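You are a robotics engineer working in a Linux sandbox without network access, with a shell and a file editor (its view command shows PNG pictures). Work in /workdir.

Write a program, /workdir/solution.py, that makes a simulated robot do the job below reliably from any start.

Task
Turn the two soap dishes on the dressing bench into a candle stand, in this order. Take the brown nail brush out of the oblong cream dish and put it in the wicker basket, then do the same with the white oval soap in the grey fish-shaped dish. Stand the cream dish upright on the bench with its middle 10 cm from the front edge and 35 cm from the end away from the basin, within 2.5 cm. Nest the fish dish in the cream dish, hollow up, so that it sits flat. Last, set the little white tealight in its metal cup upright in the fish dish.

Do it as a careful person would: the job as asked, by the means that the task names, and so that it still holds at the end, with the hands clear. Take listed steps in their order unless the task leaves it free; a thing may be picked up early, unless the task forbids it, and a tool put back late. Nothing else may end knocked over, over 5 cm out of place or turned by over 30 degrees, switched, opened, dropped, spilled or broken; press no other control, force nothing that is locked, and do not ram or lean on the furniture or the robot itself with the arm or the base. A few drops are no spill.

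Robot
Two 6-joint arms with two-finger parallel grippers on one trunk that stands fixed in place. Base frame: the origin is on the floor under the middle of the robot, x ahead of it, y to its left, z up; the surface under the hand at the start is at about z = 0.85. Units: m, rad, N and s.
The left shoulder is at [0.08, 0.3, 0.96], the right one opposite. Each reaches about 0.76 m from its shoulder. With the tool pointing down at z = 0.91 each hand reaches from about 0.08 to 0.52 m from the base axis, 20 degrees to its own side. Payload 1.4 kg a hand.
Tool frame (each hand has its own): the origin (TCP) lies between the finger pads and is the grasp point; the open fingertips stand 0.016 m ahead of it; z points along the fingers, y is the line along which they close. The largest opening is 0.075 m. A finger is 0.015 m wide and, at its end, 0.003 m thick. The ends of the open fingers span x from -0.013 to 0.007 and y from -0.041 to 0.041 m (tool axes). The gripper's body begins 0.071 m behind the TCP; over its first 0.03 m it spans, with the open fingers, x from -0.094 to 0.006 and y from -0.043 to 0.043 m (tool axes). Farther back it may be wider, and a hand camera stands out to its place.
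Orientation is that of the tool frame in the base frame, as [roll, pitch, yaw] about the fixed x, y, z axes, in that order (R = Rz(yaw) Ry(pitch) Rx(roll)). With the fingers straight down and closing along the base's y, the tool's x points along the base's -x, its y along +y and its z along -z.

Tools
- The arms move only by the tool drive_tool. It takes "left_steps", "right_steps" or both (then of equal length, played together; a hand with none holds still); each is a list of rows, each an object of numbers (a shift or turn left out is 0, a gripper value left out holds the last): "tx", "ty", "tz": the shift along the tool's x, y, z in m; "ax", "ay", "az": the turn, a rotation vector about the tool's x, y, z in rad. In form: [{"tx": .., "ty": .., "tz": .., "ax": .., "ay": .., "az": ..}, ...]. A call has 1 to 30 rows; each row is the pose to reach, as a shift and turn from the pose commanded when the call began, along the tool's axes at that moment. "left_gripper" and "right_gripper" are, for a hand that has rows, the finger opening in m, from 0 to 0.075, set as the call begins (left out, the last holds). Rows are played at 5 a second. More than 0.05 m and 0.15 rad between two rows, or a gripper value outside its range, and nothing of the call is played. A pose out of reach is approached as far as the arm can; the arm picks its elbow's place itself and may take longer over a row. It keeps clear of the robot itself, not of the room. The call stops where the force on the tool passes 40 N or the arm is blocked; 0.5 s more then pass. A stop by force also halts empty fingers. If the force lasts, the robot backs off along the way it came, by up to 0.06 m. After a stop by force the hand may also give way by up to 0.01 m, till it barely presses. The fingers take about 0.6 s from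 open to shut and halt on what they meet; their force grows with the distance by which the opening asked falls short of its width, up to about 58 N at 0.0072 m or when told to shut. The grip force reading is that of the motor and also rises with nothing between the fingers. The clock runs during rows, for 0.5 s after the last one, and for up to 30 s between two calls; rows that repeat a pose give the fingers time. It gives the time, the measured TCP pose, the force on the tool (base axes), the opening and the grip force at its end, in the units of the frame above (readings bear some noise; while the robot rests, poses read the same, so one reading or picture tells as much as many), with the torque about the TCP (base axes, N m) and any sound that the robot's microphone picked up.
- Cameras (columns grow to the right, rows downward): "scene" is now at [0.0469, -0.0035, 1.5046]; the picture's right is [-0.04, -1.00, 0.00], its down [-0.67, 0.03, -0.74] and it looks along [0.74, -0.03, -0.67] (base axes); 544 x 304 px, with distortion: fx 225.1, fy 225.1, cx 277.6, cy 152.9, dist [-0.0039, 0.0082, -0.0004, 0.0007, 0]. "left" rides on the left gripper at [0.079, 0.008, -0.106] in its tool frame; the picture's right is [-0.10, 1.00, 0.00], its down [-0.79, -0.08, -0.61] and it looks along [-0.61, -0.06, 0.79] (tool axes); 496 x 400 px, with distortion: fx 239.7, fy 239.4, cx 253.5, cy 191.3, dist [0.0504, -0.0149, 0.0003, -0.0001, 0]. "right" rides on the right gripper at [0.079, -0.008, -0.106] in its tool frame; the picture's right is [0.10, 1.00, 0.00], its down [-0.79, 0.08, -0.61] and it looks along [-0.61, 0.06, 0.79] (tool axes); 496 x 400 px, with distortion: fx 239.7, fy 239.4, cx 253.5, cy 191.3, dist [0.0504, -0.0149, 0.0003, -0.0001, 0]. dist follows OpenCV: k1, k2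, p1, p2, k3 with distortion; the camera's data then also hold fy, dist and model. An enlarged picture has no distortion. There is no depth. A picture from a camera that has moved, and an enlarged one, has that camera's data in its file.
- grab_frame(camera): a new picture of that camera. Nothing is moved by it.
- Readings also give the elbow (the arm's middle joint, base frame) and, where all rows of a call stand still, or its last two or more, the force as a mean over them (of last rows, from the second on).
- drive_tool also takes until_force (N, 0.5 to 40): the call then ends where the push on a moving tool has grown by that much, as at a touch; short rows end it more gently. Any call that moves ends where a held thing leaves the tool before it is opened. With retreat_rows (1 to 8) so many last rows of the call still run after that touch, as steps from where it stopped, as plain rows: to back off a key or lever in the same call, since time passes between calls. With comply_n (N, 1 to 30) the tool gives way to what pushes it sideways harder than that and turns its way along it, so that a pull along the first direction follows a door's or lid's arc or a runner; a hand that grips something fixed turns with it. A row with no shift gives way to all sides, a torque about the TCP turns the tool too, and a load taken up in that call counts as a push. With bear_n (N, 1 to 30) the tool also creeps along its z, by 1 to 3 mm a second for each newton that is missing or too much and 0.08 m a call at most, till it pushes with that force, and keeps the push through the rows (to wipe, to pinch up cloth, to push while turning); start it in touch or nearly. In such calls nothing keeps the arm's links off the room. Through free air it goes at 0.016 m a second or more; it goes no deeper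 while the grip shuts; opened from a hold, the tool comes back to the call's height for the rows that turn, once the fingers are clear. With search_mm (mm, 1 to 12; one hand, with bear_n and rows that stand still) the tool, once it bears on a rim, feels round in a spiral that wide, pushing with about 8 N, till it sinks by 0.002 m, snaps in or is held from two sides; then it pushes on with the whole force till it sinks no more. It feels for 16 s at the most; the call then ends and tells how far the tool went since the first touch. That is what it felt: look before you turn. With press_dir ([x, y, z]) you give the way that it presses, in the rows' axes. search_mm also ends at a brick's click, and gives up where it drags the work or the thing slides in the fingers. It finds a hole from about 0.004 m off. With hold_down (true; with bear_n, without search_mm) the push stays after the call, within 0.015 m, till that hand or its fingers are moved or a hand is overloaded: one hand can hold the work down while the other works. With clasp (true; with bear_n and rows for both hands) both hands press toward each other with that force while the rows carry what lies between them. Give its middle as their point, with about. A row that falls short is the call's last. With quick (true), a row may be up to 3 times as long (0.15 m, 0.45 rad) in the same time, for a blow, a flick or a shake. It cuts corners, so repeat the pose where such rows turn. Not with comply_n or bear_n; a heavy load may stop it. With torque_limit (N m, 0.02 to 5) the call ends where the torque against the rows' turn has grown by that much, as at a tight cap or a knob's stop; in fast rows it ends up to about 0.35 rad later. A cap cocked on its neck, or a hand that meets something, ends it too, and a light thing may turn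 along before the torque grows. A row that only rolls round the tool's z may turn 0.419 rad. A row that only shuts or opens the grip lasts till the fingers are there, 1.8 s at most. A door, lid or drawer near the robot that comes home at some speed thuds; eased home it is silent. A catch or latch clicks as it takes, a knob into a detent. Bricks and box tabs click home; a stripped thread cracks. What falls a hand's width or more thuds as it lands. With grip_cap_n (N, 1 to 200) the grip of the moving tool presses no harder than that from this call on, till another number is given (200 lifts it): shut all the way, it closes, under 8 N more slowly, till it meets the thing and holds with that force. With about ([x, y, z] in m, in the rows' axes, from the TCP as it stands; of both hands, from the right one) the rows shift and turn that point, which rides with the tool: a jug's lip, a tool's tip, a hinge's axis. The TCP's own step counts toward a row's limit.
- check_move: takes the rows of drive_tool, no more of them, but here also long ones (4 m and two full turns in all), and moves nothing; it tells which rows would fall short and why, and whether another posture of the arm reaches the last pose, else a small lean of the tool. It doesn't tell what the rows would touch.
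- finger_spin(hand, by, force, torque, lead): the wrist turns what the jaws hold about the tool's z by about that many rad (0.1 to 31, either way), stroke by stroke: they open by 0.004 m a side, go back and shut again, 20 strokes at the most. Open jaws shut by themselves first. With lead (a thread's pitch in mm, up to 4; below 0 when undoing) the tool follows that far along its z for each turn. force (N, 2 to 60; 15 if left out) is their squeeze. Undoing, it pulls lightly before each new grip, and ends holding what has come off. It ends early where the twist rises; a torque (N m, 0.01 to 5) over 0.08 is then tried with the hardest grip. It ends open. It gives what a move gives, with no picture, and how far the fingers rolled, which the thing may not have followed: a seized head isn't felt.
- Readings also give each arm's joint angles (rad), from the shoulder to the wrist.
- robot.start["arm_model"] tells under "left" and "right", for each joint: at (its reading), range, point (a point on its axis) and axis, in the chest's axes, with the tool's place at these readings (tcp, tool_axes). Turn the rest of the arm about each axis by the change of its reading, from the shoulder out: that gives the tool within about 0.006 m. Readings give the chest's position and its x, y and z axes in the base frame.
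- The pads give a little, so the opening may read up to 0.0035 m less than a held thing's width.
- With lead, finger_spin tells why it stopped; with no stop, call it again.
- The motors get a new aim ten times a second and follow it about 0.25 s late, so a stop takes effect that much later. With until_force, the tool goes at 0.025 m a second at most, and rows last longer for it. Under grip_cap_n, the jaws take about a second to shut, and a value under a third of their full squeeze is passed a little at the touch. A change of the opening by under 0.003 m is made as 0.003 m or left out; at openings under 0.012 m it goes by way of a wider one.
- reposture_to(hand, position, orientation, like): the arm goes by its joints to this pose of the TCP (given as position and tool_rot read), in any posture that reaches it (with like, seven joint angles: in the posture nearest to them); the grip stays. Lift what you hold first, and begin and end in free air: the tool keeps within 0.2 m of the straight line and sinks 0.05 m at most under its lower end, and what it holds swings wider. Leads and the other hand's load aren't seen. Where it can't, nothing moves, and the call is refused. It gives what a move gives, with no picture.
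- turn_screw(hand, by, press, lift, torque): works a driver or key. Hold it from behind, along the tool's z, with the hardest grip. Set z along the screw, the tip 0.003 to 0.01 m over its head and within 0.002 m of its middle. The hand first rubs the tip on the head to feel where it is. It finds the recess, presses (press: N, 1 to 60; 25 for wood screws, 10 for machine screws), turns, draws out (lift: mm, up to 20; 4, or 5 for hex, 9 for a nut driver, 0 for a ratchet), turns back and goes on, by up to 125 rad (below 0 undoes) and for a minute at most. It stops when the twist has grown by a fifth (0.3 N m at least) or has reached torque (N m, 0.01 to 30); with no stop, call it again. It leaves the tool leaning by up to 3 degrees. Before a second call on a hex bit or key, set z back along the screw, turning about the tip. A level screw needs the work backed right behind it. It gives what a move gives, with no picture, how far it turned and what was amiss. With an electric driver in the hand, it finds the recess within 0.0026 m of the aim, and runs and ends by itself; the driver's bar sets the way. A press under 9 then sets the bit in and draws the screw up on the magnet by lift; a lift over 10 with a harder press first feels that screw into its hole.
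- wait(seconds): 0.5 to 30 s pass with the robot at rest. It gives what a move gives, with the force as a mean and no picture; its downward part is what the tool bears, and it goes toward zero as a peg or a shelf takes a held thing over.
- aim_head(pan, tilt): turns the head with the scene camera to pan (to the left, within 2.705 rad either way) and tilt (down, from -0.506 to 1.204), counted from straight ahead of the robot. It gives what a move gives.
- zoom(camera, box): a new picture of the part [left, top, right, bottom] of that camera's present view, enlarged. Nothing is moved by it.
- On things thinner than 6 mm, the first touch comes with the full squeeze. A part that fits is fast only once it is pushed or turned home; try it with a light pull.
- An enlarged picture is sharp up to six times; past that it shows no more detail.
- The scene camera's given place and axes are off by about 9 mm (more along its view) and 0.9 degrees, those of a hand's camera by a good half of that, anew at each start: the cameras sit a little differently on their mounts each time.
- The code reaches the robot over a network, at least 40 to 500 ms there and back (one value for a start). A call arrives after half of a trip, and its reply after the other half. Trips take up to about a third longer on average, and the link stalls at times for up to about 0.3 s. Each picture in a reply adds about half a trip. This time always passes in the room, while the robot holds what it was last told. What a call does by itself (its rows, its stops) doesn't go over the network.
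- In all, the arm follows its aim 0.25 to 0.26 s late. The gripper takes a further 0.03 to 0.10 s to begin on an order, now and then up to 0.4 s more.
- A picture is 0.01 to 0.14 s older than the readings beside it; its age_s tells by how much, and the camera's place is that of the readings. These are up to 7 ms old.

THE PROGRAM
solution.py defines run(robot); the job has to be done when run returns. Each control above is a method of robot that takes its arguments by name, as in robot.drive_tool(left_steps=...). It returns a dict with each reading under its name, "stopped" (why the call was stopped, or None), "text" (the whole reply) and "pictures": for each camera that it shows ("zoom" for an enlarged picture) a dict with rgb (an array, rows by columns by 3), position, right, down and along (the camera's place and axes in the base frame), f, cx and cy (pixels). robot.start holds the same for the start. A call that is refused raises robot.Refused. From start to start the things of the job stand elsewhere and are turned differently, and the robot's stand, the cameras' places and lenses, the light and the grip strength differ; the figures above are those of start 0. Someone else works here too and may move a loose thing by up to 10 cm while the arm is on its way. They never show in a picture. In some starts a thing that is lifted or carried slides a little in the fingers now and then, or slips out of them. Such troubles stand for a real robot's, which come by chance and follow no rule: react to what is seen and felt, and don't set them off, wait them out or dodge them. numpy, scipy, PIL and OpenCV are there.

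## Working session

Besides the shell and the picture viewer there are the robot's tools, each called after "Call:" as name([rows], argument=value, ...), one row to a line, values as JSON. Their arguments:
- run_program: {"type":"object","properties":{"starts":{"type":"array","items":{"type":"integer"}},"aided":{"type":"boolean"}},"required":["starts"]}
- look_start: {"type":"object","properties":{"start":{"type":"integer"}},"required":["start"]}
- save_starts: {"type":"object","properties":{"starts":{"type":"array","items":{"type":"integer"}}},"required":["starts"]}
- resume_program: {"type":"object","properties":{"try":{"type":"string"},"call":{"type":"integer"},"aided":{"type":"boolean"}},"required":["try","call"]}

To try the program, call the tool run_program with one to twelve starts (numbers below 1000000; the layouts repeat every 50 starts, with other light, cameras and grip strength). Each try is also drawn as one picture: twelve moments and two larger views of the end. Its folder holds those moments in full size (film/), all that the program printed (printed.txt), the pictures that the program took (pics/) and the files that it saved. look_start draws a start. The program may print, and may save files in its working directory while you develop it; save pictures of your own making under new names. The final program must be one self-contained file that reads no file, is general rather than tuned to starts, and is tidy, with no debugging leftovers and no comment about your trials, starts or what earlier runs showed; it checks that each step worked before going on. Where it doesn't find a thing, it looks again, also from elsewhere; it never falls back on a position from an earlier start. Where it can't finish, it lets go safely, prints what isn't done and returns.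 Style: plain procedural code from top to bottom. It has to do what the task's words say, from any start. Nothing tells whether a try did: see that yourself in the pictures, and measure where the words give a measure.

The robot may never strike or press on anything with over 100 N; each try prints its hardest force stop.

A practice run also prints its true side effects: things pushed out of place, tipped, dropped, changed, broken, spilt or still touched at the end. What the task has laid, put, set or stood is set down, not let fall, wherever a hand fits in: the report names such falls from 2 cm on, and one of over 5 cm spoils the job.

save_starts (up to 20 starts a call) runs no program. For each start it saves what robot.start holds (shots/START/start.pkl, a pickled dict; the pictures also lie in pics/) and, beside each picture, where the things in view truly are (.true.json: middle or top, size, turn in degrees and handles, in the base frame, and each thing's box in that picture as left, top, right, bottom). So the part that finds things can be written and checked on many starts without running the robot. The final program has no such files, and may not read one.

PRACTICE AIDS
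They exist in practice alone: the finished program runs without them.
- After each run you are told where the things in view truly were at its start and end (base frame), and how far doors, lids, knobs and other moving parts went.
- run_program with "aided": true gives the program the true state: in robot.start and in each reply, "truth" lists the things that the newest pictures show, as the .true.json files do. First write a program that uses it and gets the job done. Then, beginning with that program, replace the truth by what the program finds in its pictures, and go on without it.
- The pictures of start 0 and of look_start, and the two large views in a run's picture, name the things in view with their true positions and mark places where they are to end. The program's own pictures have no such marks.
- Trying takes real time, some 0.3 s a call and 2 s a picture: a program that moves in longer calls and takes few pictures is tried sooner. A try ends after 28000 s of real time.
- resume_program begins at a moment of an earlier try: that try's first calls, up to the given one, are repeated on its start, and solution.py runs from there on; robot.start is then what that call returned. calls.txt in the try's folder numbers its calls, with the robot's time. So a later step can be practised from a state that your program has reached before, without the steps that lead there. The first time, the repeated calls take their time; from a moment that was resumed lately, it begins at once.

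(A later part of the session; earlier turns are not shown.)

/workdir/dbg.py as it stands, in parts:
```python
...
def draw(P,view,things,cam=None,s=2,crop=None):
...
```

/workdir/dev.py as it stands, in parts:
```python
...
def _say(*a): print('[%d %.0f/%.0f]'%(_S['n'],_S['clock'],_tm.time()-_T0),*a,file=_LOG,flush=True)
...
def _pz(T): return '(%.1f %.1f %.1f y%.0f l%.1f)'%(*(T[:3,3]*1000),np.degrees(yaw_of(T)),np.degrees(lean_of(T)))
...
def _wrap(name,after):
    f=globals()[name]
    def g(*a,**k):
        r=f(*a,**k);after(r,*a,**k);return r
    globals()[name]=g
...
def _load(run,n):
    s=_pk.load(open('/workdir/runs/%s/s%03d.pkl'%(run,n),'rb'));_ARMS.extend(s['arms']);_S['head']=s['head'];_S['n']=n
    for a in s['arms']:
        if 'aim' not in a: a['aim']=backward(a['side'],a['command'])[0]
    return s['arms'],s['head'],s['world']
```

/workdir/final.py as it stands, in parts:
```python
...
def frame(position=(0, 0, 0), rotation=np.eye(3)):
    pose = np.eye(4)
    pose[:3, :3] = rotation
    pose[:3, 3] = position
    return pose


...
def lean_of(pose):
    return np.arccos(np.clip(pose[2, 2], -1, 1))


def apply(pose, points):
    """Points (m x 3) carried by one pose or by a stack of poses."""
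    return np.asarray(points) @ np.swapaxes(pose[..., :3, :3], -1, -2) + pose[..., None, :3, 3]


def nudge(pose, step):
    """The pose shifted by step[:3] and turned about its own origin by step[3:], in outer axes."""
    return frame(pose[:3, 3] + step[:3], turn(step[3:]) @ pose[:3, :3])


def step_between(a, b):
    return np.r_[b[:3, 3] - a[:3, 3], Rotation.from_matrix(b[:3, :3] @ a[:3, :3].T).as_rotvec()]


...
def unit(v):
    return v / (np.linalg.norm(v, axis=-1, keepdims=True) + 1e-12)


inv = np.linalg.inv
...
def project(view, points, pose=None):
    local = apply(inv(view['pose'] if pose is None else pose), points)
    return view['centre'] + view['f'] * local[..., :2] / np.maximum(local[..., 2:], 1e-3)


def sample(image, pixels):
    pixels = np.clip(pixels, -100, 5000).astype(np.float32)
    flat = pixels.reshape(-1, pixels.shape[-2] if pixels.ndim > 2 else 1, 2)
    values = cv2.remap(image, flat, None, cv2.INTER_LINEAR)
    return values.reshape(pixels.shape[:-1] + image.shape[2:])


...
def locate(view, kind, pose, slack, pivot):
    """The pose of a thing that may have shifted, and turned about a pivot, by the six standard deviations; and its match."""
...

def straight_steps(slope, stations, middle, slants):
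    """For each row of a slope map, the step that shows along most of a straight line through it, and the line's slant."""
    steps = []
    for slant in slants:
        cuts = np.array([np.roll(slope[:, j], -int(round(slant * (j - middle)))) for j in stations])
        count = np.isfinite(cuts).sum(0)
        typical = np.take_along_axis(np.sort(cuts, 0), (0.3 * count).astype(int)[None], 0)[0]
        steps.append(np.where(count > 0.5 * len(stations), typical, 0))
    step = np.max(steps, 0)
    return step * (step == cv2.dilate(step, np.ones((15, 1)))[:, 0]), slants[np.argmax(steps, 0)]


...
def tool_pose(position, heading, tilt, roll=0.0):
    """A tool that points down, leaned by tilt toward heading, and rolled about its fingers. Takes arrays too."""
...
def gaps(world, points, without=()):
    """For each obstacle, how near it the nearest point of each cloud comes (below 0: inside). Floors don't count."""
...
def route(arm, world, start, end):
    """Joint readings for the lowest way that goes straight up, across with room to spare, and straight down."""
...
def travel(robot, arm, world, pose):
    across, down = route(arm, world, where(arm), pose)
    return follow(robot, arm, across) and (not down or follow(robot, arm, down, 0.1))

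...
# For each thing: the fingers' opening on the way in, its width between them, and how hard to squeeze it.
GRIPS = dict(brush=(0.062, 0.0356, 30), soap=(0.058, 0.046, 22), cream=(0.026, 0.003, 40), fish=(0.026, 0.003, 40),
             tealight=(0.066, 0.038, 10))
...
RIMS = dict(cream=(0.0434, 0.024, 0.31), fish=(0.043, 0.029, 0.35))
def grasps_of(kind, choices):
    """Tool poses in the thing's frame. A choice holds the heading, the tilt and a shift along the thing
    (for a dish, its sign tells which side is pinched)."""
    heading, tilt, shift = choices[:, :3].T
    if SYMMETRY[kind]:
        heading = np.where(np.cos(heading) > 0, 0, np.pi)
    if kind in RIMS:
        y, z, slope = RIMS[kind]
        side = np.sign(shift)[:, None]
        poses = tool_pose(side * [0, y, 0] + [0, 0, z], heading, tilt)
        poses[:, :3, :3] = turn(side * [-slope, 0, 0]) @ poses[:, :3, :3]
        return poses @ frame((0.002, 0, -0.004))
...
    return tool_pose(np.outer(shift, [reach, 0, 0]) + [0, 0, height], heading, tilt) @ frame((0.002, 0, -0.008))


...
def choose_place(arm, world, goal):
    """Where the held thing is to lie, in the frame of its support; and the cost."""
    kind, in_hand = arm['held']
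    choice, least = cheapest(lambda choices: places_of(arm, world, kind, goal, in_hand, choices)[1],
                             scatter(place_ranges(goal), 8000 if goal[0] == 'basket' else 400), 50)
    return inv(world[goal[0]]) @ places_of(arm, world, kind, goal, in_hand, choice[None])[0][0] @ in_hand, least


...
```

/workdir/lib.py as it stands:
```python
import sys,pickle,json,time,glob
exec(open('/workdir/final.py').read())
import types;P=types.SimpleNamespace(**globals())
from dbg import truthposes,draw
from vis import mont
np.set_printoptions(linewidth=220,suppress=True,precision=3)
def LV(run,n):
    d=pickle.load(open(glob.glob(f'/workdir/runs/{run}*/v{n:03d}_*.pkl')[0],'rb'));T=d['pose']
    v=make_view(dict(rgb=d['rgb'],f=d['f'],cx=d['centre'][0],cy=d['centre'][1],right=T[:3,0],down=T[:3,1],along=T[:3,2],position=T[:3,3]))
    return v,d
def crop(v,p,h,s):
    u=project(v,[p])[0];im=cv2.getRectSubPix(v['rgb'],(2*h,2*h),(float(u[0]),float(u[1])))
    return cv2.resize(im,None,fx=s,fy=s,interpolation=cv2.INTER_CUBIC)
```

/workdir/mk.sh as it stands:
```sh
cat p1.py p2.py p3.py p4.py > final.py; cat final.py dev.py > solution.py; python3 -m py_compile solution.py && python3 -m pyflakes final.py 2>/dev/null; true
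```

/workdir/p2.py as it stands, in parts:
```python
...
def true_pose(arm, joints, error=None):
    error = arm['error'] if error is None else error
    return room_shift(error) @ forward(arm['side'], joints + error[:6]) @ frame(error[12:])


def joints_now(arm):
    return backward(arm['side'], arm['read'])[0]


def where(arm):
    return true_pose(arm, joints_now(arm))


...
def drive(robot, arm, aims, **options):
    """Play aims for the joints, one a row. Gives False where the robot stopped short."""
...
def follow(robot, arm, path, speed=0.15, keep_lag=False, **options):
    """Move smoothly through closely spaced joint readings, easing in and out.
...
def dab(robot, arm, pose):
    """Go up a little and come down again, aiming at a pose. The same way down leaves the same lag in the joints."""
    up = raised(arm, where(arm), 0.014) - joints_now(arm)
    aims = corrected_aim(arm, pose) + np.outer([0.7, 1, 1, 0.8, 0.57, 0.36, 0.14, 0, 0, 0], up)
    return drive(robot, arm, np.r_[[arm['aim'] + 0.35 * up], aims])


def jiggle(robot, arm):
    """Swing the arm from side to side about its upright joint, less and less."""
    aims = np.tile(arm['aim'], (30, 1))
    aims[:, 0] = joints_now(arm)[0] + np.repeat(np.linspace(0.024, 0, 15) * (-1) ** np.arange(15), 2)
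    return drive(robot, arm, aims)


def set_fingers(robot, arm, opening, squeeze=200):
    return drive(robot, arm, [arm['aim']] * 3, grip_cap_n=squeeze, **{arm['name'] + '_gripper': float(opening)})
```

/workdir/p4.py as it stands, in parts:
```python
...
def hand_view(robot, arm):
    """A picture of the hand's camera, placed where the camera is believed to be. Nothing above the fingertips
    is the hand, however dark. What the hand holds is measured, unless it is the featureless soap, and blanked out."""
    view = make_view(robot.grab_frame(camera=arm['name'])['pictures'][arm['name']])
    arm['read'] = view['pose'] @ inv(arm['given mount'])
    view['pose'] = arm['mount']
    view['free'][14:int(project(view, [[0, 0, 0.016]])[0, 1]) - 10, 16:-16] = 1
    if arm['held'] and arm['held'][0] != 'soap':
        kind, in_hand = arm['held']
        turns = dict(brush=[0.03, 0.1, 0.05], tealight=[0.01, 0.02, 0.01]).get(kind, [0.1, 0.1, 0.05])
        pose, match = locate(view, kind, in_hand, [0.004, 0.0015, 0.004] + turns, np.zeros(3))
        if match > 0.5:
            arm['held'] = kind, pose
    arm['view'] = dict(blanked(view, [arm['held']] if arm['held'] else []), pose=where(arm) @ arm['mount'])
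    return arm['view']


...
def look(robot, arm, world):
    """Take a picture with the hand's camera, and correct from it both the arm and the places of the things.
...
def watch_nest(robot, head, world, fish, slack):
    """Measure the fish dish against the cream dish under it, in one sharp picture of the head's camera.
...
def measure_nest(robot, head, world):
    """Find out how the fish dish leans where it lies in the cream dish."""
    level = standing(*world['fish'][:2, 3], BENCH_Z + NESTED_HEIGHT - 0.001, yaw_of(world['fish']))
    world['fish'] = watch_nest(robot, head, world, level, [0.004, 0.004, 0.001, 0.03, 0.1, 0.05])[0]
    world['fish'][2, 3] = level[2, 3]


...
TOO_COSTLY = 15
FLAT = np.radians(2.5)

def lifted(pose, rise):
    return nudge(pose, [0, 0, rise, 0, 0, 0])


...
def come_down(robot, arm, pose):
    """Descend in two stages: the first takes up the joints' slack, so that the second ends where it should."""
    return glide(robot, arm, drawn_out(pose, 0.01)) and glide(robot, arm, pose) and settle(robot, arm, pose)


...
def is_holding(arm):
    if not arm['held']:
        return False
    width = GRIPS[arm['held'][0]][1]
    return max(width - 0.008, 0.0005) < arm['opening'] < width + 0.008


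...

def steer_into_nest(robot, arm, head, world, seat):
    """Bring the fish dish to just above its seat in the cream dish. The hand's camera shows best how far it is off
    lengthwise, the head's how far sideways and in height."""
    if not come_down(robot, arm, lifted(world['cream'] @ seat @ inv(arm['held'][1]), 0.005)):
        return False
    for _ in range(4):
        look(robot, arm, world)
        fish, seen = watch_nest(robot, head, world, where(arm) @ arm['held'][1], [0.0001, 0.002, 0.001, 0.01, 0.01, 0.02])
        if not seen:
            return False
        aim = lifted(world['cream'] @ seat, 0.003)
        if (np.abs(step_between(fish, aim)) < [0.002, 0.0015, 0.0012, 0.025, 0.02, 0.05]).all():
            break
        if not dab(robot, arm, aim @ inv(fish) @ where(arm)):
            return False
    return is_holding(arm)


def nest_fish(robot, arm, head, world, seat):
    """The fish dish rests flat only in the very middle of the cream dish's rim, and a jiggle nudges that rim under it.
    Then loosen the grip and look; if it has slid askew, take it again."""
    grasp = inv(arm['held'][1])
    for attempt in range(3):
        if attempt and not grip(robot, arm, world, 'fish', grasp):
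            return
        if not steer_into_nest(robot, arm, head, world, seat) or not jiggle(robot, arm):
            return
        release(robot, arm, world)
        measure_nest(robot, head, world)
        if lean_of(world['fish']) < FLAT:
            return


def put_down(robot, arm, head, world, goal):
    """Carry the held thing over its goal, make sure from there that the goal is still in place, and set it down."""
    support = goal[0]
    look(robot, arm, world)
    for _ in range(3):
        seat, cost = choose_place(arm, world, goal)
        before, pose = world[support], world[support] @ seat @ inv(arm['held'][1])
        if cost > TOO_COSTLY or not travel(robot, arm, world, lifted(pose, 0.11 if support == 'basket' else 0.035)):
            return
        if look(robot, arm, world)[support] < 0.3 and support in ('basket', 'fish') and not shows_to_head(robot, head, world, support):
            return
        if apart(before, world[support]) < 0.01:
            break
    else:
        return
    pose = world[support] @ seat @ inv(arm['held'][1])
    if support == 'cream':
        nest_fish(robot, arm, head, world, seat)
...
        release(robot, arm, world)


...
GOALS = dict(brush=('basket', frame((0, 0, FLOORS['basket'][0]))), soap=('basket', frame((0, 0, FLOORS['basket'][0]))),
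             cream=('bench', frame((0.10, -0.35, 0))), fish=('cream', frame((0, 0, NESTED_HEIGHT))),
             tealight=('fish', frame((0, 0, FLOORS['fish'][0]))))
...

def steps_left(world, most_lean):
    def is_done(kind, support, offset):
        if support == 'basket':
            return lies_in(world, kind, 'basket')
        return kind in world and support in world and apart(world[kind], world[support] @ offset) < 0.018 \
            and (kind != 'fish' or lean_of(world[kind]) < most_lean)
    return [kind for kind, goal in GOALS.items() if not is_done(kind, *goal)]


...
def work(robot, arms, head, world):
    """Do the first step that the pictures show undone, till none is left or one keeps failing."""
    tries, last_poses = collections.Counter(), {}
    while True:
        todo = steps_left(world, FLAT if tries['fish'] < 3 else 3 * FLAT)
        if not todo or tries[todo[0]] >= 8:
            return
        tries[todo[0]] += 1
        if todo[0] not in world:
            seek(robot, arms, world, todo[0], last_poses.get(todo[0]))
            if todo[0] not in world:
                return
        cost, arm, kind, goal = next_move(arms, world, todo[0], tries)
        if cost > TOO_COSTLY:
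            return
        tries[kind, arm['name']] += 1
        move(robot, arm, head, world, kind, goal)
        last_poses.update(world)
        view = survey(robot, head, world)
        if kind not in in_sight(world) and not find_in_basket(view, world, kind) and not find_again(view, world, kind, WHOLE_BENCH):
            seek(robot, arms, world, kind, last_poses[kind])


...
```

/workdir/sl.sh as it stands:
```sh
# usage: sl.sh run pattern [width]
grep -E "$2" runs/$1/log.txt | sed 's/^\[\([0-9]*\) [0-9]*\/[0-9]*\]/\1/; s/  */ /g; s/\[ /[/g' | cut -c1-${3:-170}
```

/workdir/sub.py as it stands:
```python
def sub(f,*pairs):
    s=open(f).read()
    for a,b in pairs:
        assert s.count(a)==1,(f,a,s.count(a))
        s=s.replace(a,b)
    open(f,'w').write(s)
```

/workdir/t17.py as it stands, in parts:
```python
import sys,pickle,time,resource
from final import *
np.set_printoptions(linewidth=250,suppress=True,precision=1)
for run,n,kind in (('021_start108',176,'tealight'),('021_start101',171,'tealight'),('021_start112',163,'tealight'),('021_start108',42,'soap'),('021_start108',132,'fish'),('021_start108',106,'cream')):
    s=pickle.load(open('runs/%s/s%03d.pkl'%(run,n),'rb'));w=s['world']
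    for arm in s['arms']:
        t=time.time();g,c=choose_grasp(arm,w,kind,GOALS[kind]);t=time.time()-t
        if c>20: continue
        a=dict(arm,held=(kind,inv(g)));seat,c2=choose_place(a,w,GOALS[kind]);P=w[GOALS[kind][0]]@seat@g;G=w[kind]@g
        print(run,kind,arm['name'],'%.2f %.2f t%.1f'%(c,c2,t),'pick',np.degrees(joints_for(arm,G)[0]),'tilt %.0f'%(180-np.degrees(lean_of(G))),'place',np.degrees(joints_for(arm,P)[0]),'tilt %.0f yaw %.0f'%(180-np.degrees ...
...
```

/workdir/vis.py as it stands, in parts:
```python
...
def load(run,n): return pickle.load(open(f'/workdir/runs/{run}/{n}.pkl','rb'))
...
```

View /workdir/o.png

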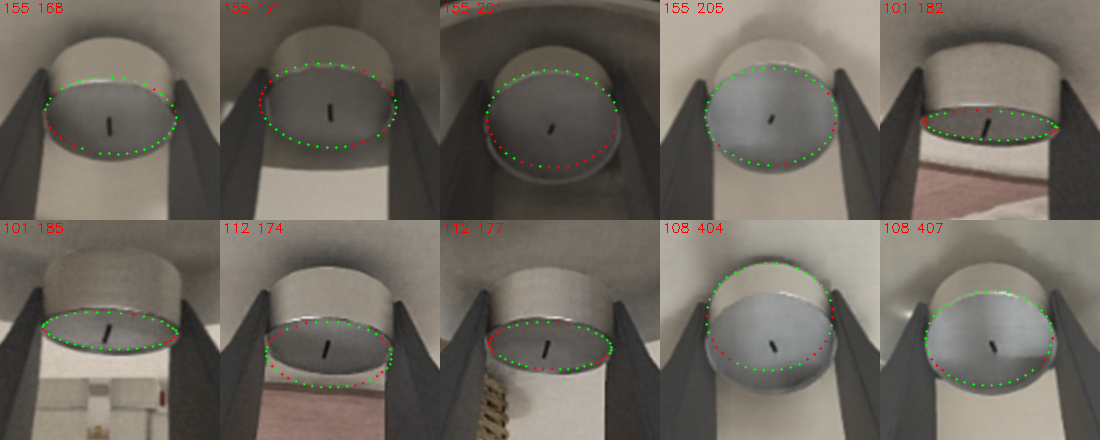

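```bash
cd /workdir && export OMP_NUM_THREADS=1 OPENBLAS_NUM_THREADS=1; cat > t25.py <<'E'
from lib import *
np.set_printoptions(precision=1)
def locate_wick(view,pose,down,zw=0.019):
    dark=cv2.GaussianBlur(cv2.morphologyEx(view['maps'][...,0].copy(),cv2.MORPH_BLACKHAT,np.ones((7,7),np.uint8)),(0,0),1.5)
    draws=np.random.default_rng(4).normal(0,1,(20000,4))
    shifts=0.0012*draws[:,:3]+0.005*draws[:,3:]*down
    d=sample(dark,project(view,apply(pose,[[0,0,zw]])+shifts))
    w=np.exp(d/0.015)
    return nudge(pose,np.r_[w@shifts/w.sum(),0,0,0]),d.max(),dark
ims=[]
for run in sorted(glob.glob('runs/02[12]*')+glob.glob('runs/017*')):
    h=None
    for f in sorted(glob.glob(run+'/v*_left.pkl')+glob.glob(run+'/v*_right.pkl')):
        d=pickle.load(open(f,'rb'))
        if not d['held'] or d['held'][0]!='tealight': h=None;continue
        v,d=LV(run[5:],d['n']);v['pose']=d['mount']
        if h is None: h=d['held0'][1]
        down=unit(-d['tool'][2,:3]*[1,0,1]);h1,m,dark=locate_wick(v,h,down)
        t=[t for t in d['truth'] if t['name']=='tealight'][0]
        print(run[-3:],d['n'],'%.2f'%m,(h1[:3,3]-h[:3,3])*1000,'foot est %.1f old %.1f'%((d['tool']@h1)[2,3]*1000,(d['tool']@d['held'][1])[2,3]*1000),t['foot_top_z'][0]*1000,'tilt %.0f'%(180-np.degrees(lean_of(d['tool']))));h=h1
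        v['free'][:]=1;im=draw(P,v,[('tealight',h)],s=1.5,crop=((0,0,0.005),46));ims.append(im)
while len(ims)%8: ims.append(0*ims[0])
cv2.imwrite('o.png',np.vstack([np.hstack(ims[i:i+8]) for i in range(0,len(ims),8)])[...,::-1])
E
python3 t25.py
```

```text
rt0 291 0.34 [2.2 1.  3.8] foot est 854.9 old 857.1 857.0 tilt 27
rt0 296 0.42 [0.1 0.  0.2] foot est 905.7 old 908.7 905.0 tilt 30
rt0 301 0.42 [ 0. -0. -0.] foot est 866.7 old 869.2 868.0 tilt 30
rt7 261 0.47 [ 1.6 -1.   2.6] foot est 867.3 old 869.4 869.0 tilt 28
rt7 265 0.50 [2.  0.  3.4] foot est 901.3 old 904.2 902.0 tilt 28
rt7 269 0.49 [-0.1 -0.1 -0.1] foot est 878.5 old 881.2 880.0 tilt 28
101 182 0.49 [ 2.4 -0.5  3. ] foot est 850.8 old 853.7 852.0 tilt 38
101 185 0.50 [2.6 0.  3. ] foot est 891.5 old 894.6 893.0 tilt 40
108 187 0.59 [1.2 0.5 2. ] foot est 853.8 old 855.8 854.0 tilt 30
108 190 0.60 [ 0.   0.  -0.1] foot est 904.6 old 906.4 905.0 tilt 34
108 220 0.51 [2.2 1.  4.6] foot est 864.1 old 867.4 864.0 tilt 23
108 223 0.52 [-0.   0.1 -0.1] foot est 882.1 old 884.4 888.0 tilt 26
108 345 0.56 [1.6 0.6 2.5] foot est 851.8 old 853.9 853.0 tilt 31
108 348 0.56 [-0.1  0.1 -0.1] foot est 903.8 old 905.3 904.0 tilt 34
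108 374 0.40 [-0.3  0.7 -2.5] foot est 889.8 old 890.6 889.0 tilt 2
108 377 0.43 [-0.1 -0.   0.1] foot est 880.9 old 881.9 879.0 tilt 5
108 404 0.43 [-0.   0.5  0.4] foot est 858.8 old 856.6 860.0 tilt 1
108 407 0.34 [-0.  -0.1  0.1] foot est 907.6 old 908.9 908.0 tilt 2
112 174 0.46 [ 1.1 -0.7  2. ] foot est 857.6 old 863.1 859.0 tilt 25
112 177 0.42 [ 0. -0. -0.] foot est 905.8 old 906.5 905.0 tilt 20
122 169 0.26 [ 0.2 -0.2  0.5] foot est 857.3 old 859.8 857.0 tilt 27
122 172 0.23 [ 0.1 -0.1  0.2] foot est 888.7 old 891.1 889.0 tilt 29
137 414 0.42 [0.7 0.2 1.4] foot est 854.8 old 856.6 856.0 tilt 26
137 417 0.44 [ 0.1 -0.   0.1] foot est 889.2 old 891.6 890.0 tilt 28
155 168 0.36 [0.  0.  0.1] foot est 859.0 old 860.0 859.0 tilt 14
155 171 0.39 [1.3 0.1 4.3] foot est 890.2 old 896.7 888.0 tilt 14
155 201 0.32 [-0.1  0.  -2.5] foot est 882.3 old 880.4 879.0 tilt 1
155 205 0.28 [0.3 0.  3.9] foot est 893.4 old 895.0 893.0 tilt 2
155 270 0.39 [-0.1  0.3 -0.8] foot est 861.6 old 861.1 862.0 tilt 1
155 273 0.39 [-0. -0. -0.] foot est 916.8 old 915.8 915.0 tilt 2
```

View /workdir/o.png

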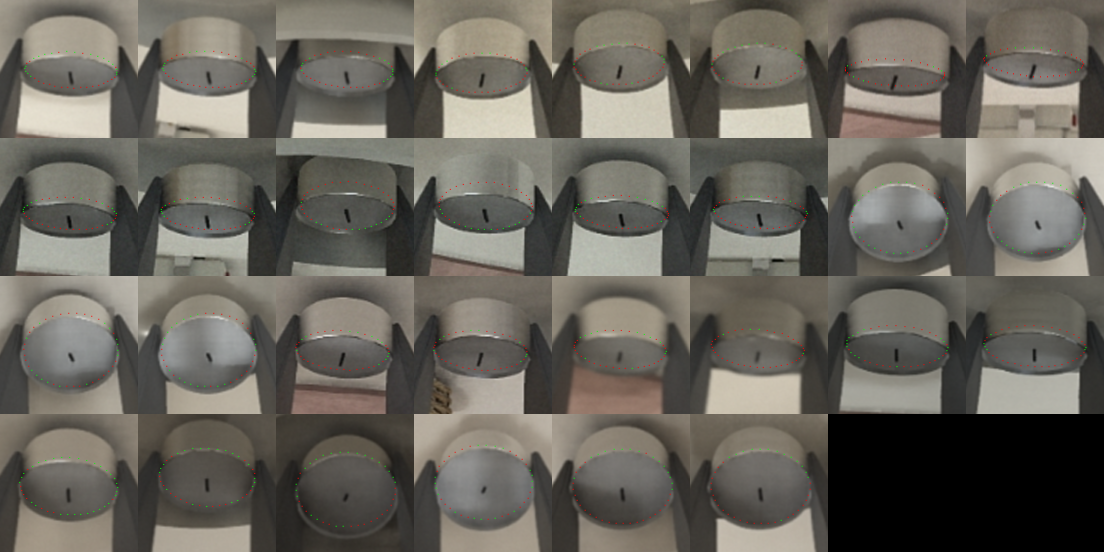

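```bash
cd /workdir && export OMP_NUM_THREADS=1 OPENBLAS_NUM_THREADS=1; python3 - <<'E'
from sub import sub
s=open('p2.py').read();i=s.index('def jiggle');j=s.index('def set_fingers')
s=s[:i]+'''def sidle(robot, arm, point, direction, distance):
    """Move a point that rides with the tool by a distance along a direction. Only the arm's upright joint turns:
    it has the least friction, and leaves the height alone."""
    start, point = point @ direction, apply(inv(where(arm)), [point])
    slope = (apply(true_pose(arm, joints_now(arm) + [1e-4, 0, 0, 0, 0, 0]), point)[0] @ direction - start) / 1e-4
    aim = joints_now(arm)
    for _ in range(6):
        miss = start + distance - apply(where(arm), point)[0] @ direction
        if abs(miss) < 0.00015:
            break
        aim[0] += np.clip(miss / slope, -0.005, 0.005)
        if not drive(robot, arm, [aim] * 2):
            return False
    return True


'''+s[j:];open('p2.py','w').write(s)
sub('p1.py',("def straight_steps(",'''def locate_by_wick(view, pose, down):
    """The pose of a tealight that may have slid downward, from the thin dark line of its wick."""
    dark = cv2.morphologyEx(view['maps'][..., 0].copy(), cv2.MORPH_BLACKHAT, np.ones((7, 7), np.uint8))
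    draws = np.random.default_rng(4).normal(0, 1, (20000, 4))
    shifts = 0.0012 * draws[:, :3] + 0.005 * draws[:, 3:] * down
    pixels = project(view, apply(pose, [[0, 0, 0.0175]]) + shifts)
    weights = np.exp(sample(cv2.GaussianBlur(dark, (0, 0), 1.5), pixels) / 0.015)
    return nudge(pose, np.r_[weights @ shifts / weights.sum(), 0, 0, 0])


def straight_steps('''))
s=open('p4.py').read();i=s.index("    if arm['held'] and arm['held'][0] != 'soap':");j=s.index("    arm['view'] = dict(blanked")
s=s[:i]+'''    kind, in_hand = arm['held'] or (None, None)
    if kind == 'tealight':
        arm['held'] = kind, locate_by_wick(view, in_hand, unit(-where(arm)[2, :3] * [1, 0, 1]))
    elif kind in ('brush', 'cream', 'fish'):
        pose, match = locate(view, kind, in_hand, [0.004, 0.0015, 0.004, 0.1 if kind in RIMS else 0.03, 0.1, 0.05], np.zeros(3))
        if match > 0.5:
            arm['held'] = kind, pose
'''+s[j:]
i=s.index('def steer_into_nest');j=s.index('def put_down')
s=s[:i]+'''def steer_into_nest(robot, arm, head, world, seat):
    """Bring the fish dish to just above the very middle of the cream dish's rim; nowhere else does it rest flat.
    The hand's camera shows best how far it is off lengthwise, the head's how far sideways and in height."""
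    if not come_down(robot, arm, lifted(world['cream'] @ seat @ inv(arm['held'][1]), 0.004)):
        return False
    for attempt in range(6):
        look(robot, arm, world)
        fish, seen = watch_nest(robot, head, world, where(arm) @ arm['held'][1], [0.0001, 0.002, 0.001, 0.01, 0.01, 0.02])
        if not seen:
            return False
        aim, in_hand = lifted(world['cream'] @ seat, 0.0017), inv(where(arm)) @ fish
        tolerance = np.array([0.0003, 0.0018, 0.0012, 0.02, 0.02, 0.04]) * (1 + 0.15 * attempt)

        def miss():
            return step_between(inv(aim) @ where(arm) @ in_hand, np.eye(4))
        if (np.abs(miss()) < tolerance).all():
            break
        for _ in range(3):
            if (np.abs(miss()) < tolerance + [0.0007, 0, 0, 0, 0, 0]).all():
                break
            if not dab(robot, arm, aim @ inv(in_hand)):
                return False
        if not sidle(robot, arm, (where(arm) @ in_hand)[:3, 3], aim[:3, 0], np.clip(miss()[0], -0.0015, 0.0015)):
            return False
    return is_holding(arm)


'''+s[j:]
open('p4.py','w').write(s)
sub('p4.py',("""        nest_fish(robot, arm, head, world, seat)
    elif (support != 'basket' or travel(robot, arm, world, lifted(pose, 0.025))) and come_down(robot, arm, lifted(pose, 0.002)):
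        release""","""        arrived = steer_into_nest(robot, arm, head, world, seat)
    else:
        arrived = (support != 'basket' or travel(robot, arm, world, lifted(pose, 0.025))) and come_down(robot, arm, lifted(pose, 0.002))
    if arrived:
        release"""),
("    world['fish'][2, 3] = level[2, 3]\n",""),
("""    return max(width - 0.008, 0.0005) < arm['opening'] < width + 0.008""","""    return abs(arm['opening'] - width) < (0.0026 if arm['held'][0] in RIMS else 0.008)"""),
("""def steps_left(""",'''def tip_of(world):
    """How far from flat the nested fish dish is. As it slips off the rim it leans, and its foot slides along."""
    return max(lean_of(world['fish']), abs((inv(world['cream']) @ world['fish'])[0, 3]) / 0.055)


def steps_left('''),("lean_of(world[kind]) < most_lean","tip_of(world) < most_lean"),
("FLAT = np.radians(2.5)","FLAT = np.radians(3)"),("tries['fish'] < 3 else","tries['fish'] < 4 else"))
sub('dev.py',("_DR=[]","_wrap('sidle',lambda r,robot,arm,p,d,dist:_say('   sidle %.1f'%(dist*1000)))\n_DR=[]"))
E
cat > e2.py <<'E'
def _run0(robot):
    arms,head,world=_load('022_start155',53);arm=arms[0]
    seat,cost=choose_place(arm,world,GOALS['soap']);pose=world['basket']@seat@inv(arm['held'][1])
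    across,down=route(arm,world,where(arm),lifted(pose,0.11))
    _say('carry',follow(robot,arm,across,grip_cap_n=45,left_gripper=0.0),arm['opening'],_pz(where(arm)),_S['rep']['left_gripper_force'])
    if is_holding(arm): put_down(robot,arm,head,world,GOALS['soap'])
E
sh mk.sh; cat final.py dev.py e2.py > solution.py; grep -h 'PICK \(fish\|cream\)' runs/0*/log.txt | awk '{print $NF}' | sort | uniq -c | tr '\n' ' '
```

```text
      1 0.0       2 0.0031      27 0.0034      28 0.0035       5 0.0037       1 0.0041       1 0.0068 
```

Call:
resume_program(try="022_start155", call=53, aided=true)

```text
start 155: the program ran to its end; ended at 143 s after 13 calls; force stops 0; side effects: guest basket is still touched; picture: runs/025_start155/film.png
truly, at the start (base frame, m): worn nail brush middle [0.41, -0.08, 0.876], turned 180.0 degrees; guest basket top [0.624, 0.058, 0.858], turned 84.0 degrees; guest soap middle [0.41, 0.2, 0.871], turned -180.0 degrees; soap dish middle [0.41, -0.08, 0.862], turned 180.0 degrees; dressing bench top top [0.69, -0.36, 0.85], turned -180.0 degrees; fish soap dish middle [0.399, 0.2, 0.865], turned 180.0 degrees; soap dish top [0.41, -0.08, 0.86], turned 180.0 degrees; tealight middle [0.493, -0.292, 0.858], turned 15.0 degrees; spa dish top [0.41, 0.2, 0.854], turned 180.0 degrees; bench top left drawer middle [0.524, 0.171, 0.634], slid to 0.0 (shut 0.0, open 0.43); guest basket middle [0.624, 0.058, 0.9], turned 84.0 degrees; face cloth middle [0.739, -0.266, 0.853], its own corners [[0.897, -0.111, 0.853], [0.595, -0.108, 0.853], [0.587, -0.412, 0.853], [0.889, -0.414, 0.853]], 100% lying open; hairbrush middle [0.7, -0.591, 0.87], turned -168.0 degrees
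truly, at the end (base frame, m): worn nail brush middle [0.606, 0.125, 0.871], turned 173.0 degrees; guest basket top [0.624, 0.058, 0.858], turned 84.0 degrees; guest soap middle [0.602, 0.007, 0.875], turned 163.0 degrees; soap dish middle [0.41, -0.079, 0.862], turned 180.0 degrees; dressing bench top top [0.69, -0.36, 0.85], turned -180.0 degrees; fish soap dish middle [0.399, 0.2, 0.865], turned 180.0 degrees; soap dish top [0.41, -0.079, 0.86], turned 180.0 degrees; tealight middle [0.493, -0.292, 0.858], turned 15.0 degrees; spa dish top [0.41, 0.2, 0.854], turned 180.0 degrees; guest basket middle [0.624, 0.058, 0.9], turned 84.0 degrees; teaspoon middle [0.8, -0.01, 0.857], turned -100.0 degrees; bench top left drawer middle [0.524, 0.171, 0.634], slid to 0.0 (shut 0.0, open 0.43); face cloth middle [0.739, -0.266, 0.853], its own corners [[0.897, -0.111, 0.853], [0.595, -0.108, 0.853], [0.587, -0.412, 0.853], [0.889, -0.414, 0.853]], 100% lying open; jar of bath salts middle [0.97, 0.0, 0.912], turned -90.0 degrees; lid middle [0.97, 0.0, 0.977], turned -90.0 degrees; jar candle middle [0.99, -0.16, 0.895], turned -90.0 degrees
truly, parts that move: bench top left drawer slides from 0 (shut) to 430 (open) mm: 0 at the start, 0 to 0 on the way, 0 at the end; towel warmer door turns from 0 (shut) to 110 (open) degrees: 0 at the start, 0 to 0 on the way, 0 at the end
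```

```bash
cd /workdir && export OMP_NUM_THREADS=1 OPENBLAS_NUM_THREADS=1; sh sl.sh 025_start155 . 200; cat > t26.py <<'E'
from lib import *
ims=[]
for run,ns in (('022_start155',(53,)),('025_start155',[int(f.split('/v')[-1][:3]) for f in sorted(glob.glob('runs/025*/v*'))])):
    for n in ns:
        v,d=LV(run,n);im=v['rgb'][100:300,150:370].copy();cv2.putText(im,'%s %d'%(run[:3],n),(2,12),0,0.45,(255,0,0),1);ims.append(im)
cv2.imwrite('o.png',np.hstack(ims)[...,::-1])
E
python3 t26.py
```

```text
54 carry True 0.0433 (577.6 12.7 1011.5 y-177 l136.5) 45.1
55 look left tcp (575.7 14.5 1008.0 y-177 l136.9) corr [-1.9 1.9 -3.5 0.4 0.3 0.1] bas 0.78/1
55 held 0.00 [0. 0. 0. 0. 0. 0.] (592.5 7.8 991.4 y-177 l43.3) soap true [0.591, 0.017, 0.989] yaw 173.0 tilt 40 foot 0.953
57 look left tcp (574.7 8.8 997.4 y-178 l137.8) corr [-0.7 -1.2 -0.2 -0. 0. -0. ] bas 0.79/1
57 held 0.00 [0. 0. 0. 0. 0. 0.] (590.9 1.3 980.5 y-177 l42.4) soap true [0.589, 0.01, 0.978] yaw 173.0 tilt 40 foot 0.942
65 down left True (578.4 10.6 890.3 y-179 l141.4) miss [6.5 -3.3 7.2 -1.4 -2.5 -0.1] lag [-17.7 9.7 -31.2] F [5.1, -2.2, 5.2]
66 RELEASE 0.0574
66 end 64s real cpu 3 MB 116
```

View /workdir/o.png

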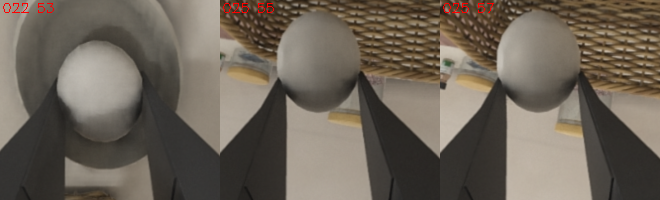

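```bash
cd /workdir && export OMP_NUM_THREADS=1 OPENBLAS_NUM_THREADS=1; python3 - <<'E'
from sub import sub
sub('p3.py',("soap=(0.058, 0.046, 22)","soap=(0.058, 0.045, 40)"),
("""    height, reach = dict(brush=(0.02, 0.012), soap=(0.0165, 0), tealight=(0.013, 0))[kind]
    return tool_pose(np.outer(shift, [reach, 0, 0]) + [0, 0, height], heading, tilt) @ frame((0.002, 0, -0.008))
""","""    height, reach, back = dict(brush=(0.02, 0.012, 0.002), soap=(0.0155, 0, 0.0055), tealight=(0.013, 0, 0.002))[kind]
    return tool_pose(np.outer(shift, [reach, 0, 0]) + [0, 0, height], heading, tilt) @ frame((back, 0, -0.008))
"""))
E
sh mk.sh; python3 t17.py | grep soap; python3 - <<'E'
from final import *
w=dict(bench=np.eye(4),fish=frame((0.2,-0.3,0)))
for y in (0.026,0.029,0.032,0.036):
    print(y,[round(float(gaps(w,np.array([[0.2,-0.3+y,z]]))[0])*1000,1) for z in (0.006,0.009,0.012,0.016)])
E
```

```text
021_start108 soap left 3.52 1.12 t0.9 pick [12.5 43.8 66.5 58.8 91.9 12.3] tilt 9 place [26.4 62.2 46.8 14.9 98.2 28.8] tilt 55 yaw -161
0.026 [0.4, 2.1, 3.8, 6.0]
0.029 [-2.1, -0.4, 1.3, 3.6]
0.032 [-4.6, -2.9, -1.2, 1.1]
0.036 [-7.9, -6.2, -4.5, -2.2]
```

```bash
cd /workdir && ls -la && wc -l p1.py p2.py p3.py p4.py dev.py final.py solution.py && cat mk.sh
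```

```text
total 126012
drwxr-xr-x  8 agent agent     4096 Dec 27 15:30 .
drwxr-xr-x 22 root  root      4096 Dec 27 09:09 ..
-rw-r--r--  1 agent agent 52145067 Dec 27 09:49 D.pkl
-rw-r--r--  1 agent agent 52542312 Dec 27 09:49 D2.pkl
-rw-r--r--  1 agent agent     1127 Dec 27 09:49 S.pkl
-rw-r--r--  1 agent agent     1319 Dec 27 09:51 S2.pkl
-rw-r--r--  1 agent agent 23657999 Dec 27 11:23 V.pkl
drwxr-xr-x  2 agent agent     4096 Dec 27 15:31 __pycache__
-rw-r--r--  1 agent agent     2589 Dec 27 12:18 a.txt
-rw-r--r--  1 agent agent      995 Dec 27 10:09 b.txt
-rw-r--r--  1 agent agent        1 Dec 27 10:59 cnt
-rw-r--r--  1 agent agent     1370 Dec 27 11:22 dbg.py
-rw-r--r--  1 agent agent     6665 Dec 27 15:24 dev.py
-rw-r--r--  1 agent agent     1085 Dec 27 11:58 e1.py
-rw-r--r--  1 agent agent      441 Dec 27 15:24 e2.py
-rw-r--r--  1 agent agent     1685 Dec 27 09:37 ex.py
-rw-r--r--  1 agent agent     2608 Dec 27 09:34 exlib.py
-rw-r--r--  1 agent agent    69787 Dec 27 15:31 final.py
-rw-r--r--  1 agent agent     1081 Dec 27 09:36 grid.py
-rw-r--r--  1 agent agent      997 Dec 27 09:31 kin.py
-rw-r--r--  1 agent agent      681 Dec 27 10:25 lib.py
-rw-r--r--  1 agent agent      159 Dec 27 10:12 mk.sh
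-rw-r--r--  1 agent agent      404 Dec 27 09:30 mont.py
-rw-r--r--  1 agent agent   179655 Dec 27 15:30 o.png
drwxr-xr-x  2 agent agent     4096 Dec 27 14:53 old
-rw-r--r--  1 agent agent    25405 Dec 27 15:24 p1.py
-rw-r--r--  1 agent agent    23825 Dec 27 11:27 p1_keep.py
-rw-r--r--  1 agent agent    12300 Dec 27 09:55 p1_param.py
-rw-r--r--  1 agent agent     9226 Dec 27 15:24 p2.py
-rw-r--r--  1 agent agent    11025 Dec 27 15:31 p3.py
-rw-r--r--  1 agent agent    24131 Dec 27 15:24 p4.py
drwxr-xr-x  2 agent agent     4096 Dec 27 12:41 pics
-rw-r--r--  1 agent agent     2838 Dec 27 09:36 reach.py
drwxr-xr-x 35 agent agent     4096 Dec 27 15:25 runs
drwxr-xr-x 72 agent agent     4096 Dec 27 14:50 shots
-rw-r--r--  1 agent agent      151 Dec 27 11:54 sl.sh
-rw-r--r--  1 agent agent    76452 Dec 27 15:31 solution.py
-rw-r--r--  1 agent agent      215 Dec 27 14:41 sr.sh
drwxr-xr-x  3 agent agent     4096 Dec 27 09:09 start0
-rw-r--r--  1 agent agent      158 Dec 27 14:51 sub.py
-rw-r--r--  1 agent agent     2261 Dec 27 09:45 t1.py
-rw-r--r--  1 agent agent      778 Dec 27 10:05 t10.py
-rw-r--r--  1 agent agent     1864 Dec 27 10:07 t11.py
-rw-r--r--  1 agent agent      337 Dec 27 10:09 t12.py
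-rw-r--r--  1 agent agent     1601 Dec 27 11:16 t13.py
-rw-r--r--  1 agent agent     1303 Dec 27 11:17 t14.py
-rw-r--r--  1 agent agent     1111 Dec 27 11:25 t15.py
-rw-r--r--  1 agent agent      485 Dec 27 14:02 t16.py
-rw-r--r--  1 agent agent      934 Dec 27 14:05 t17.py
-rw-r--r--  1 agent agent      552 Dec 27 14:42 t18.py
-rw-r--r--  1 agent agent      588 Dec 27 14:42 t19.py
-rw-r--r--  1 agent agent     1163 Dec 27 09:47 t2.py
-rw-r--r--  1 agent agent      943 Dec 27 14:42 t20.py
-rw-r--r--  1 agent agent      552 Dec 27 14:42 t21.py
-rw-r--r--  1 agent agent      615 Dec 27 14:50 t22.py
-rw-r--r--  1 agent agent     1065 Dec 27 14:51 t23.py
-rw-r--r--  1 agent agent      465 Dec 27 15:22 t24.py
-rw-r--r--  1 agent agent     1442 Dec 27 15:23 t25.py
-rw-r--r--  1 agent agent      352 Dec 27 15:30 t26.py
-rw-r--r--  1 agent agent     2101 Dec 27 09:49 t3.py
-rw-r--r--  1 agent agent      650 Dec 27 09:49 t4.py
-rw-r--r--  1 agent agent     2518 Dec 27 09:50 t5.py
-rw-r--r--  1 agent agent     2413 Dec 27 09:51 t6.py
-rw-r--r--  1 agent agent      912 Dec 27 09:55 t7.py
-rw-r--r--  1 agent agent     1389 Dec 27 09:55 t8.py
-rw-r--r--  1 agent agent     1180 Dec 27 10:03 t9.py
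-rw-r--r--  1 agent agent      650 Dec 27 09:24 tab.py
-rw-r--r--  1 agent agent     1428 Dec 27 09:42 vis.py
   477 p1.py
   188 p2.py
   197 p3.py
   486 p4.py
    90 dev.py
  1348 final.py
  1438 solution.py
  4224 total
cat p1.py p2.py p3.py p4.py > final.py; cat final.py dev.py > solution.py; python3 -m py_compile solution.py && python3 -m pyflakes final.py 2>/dev/null; true
```

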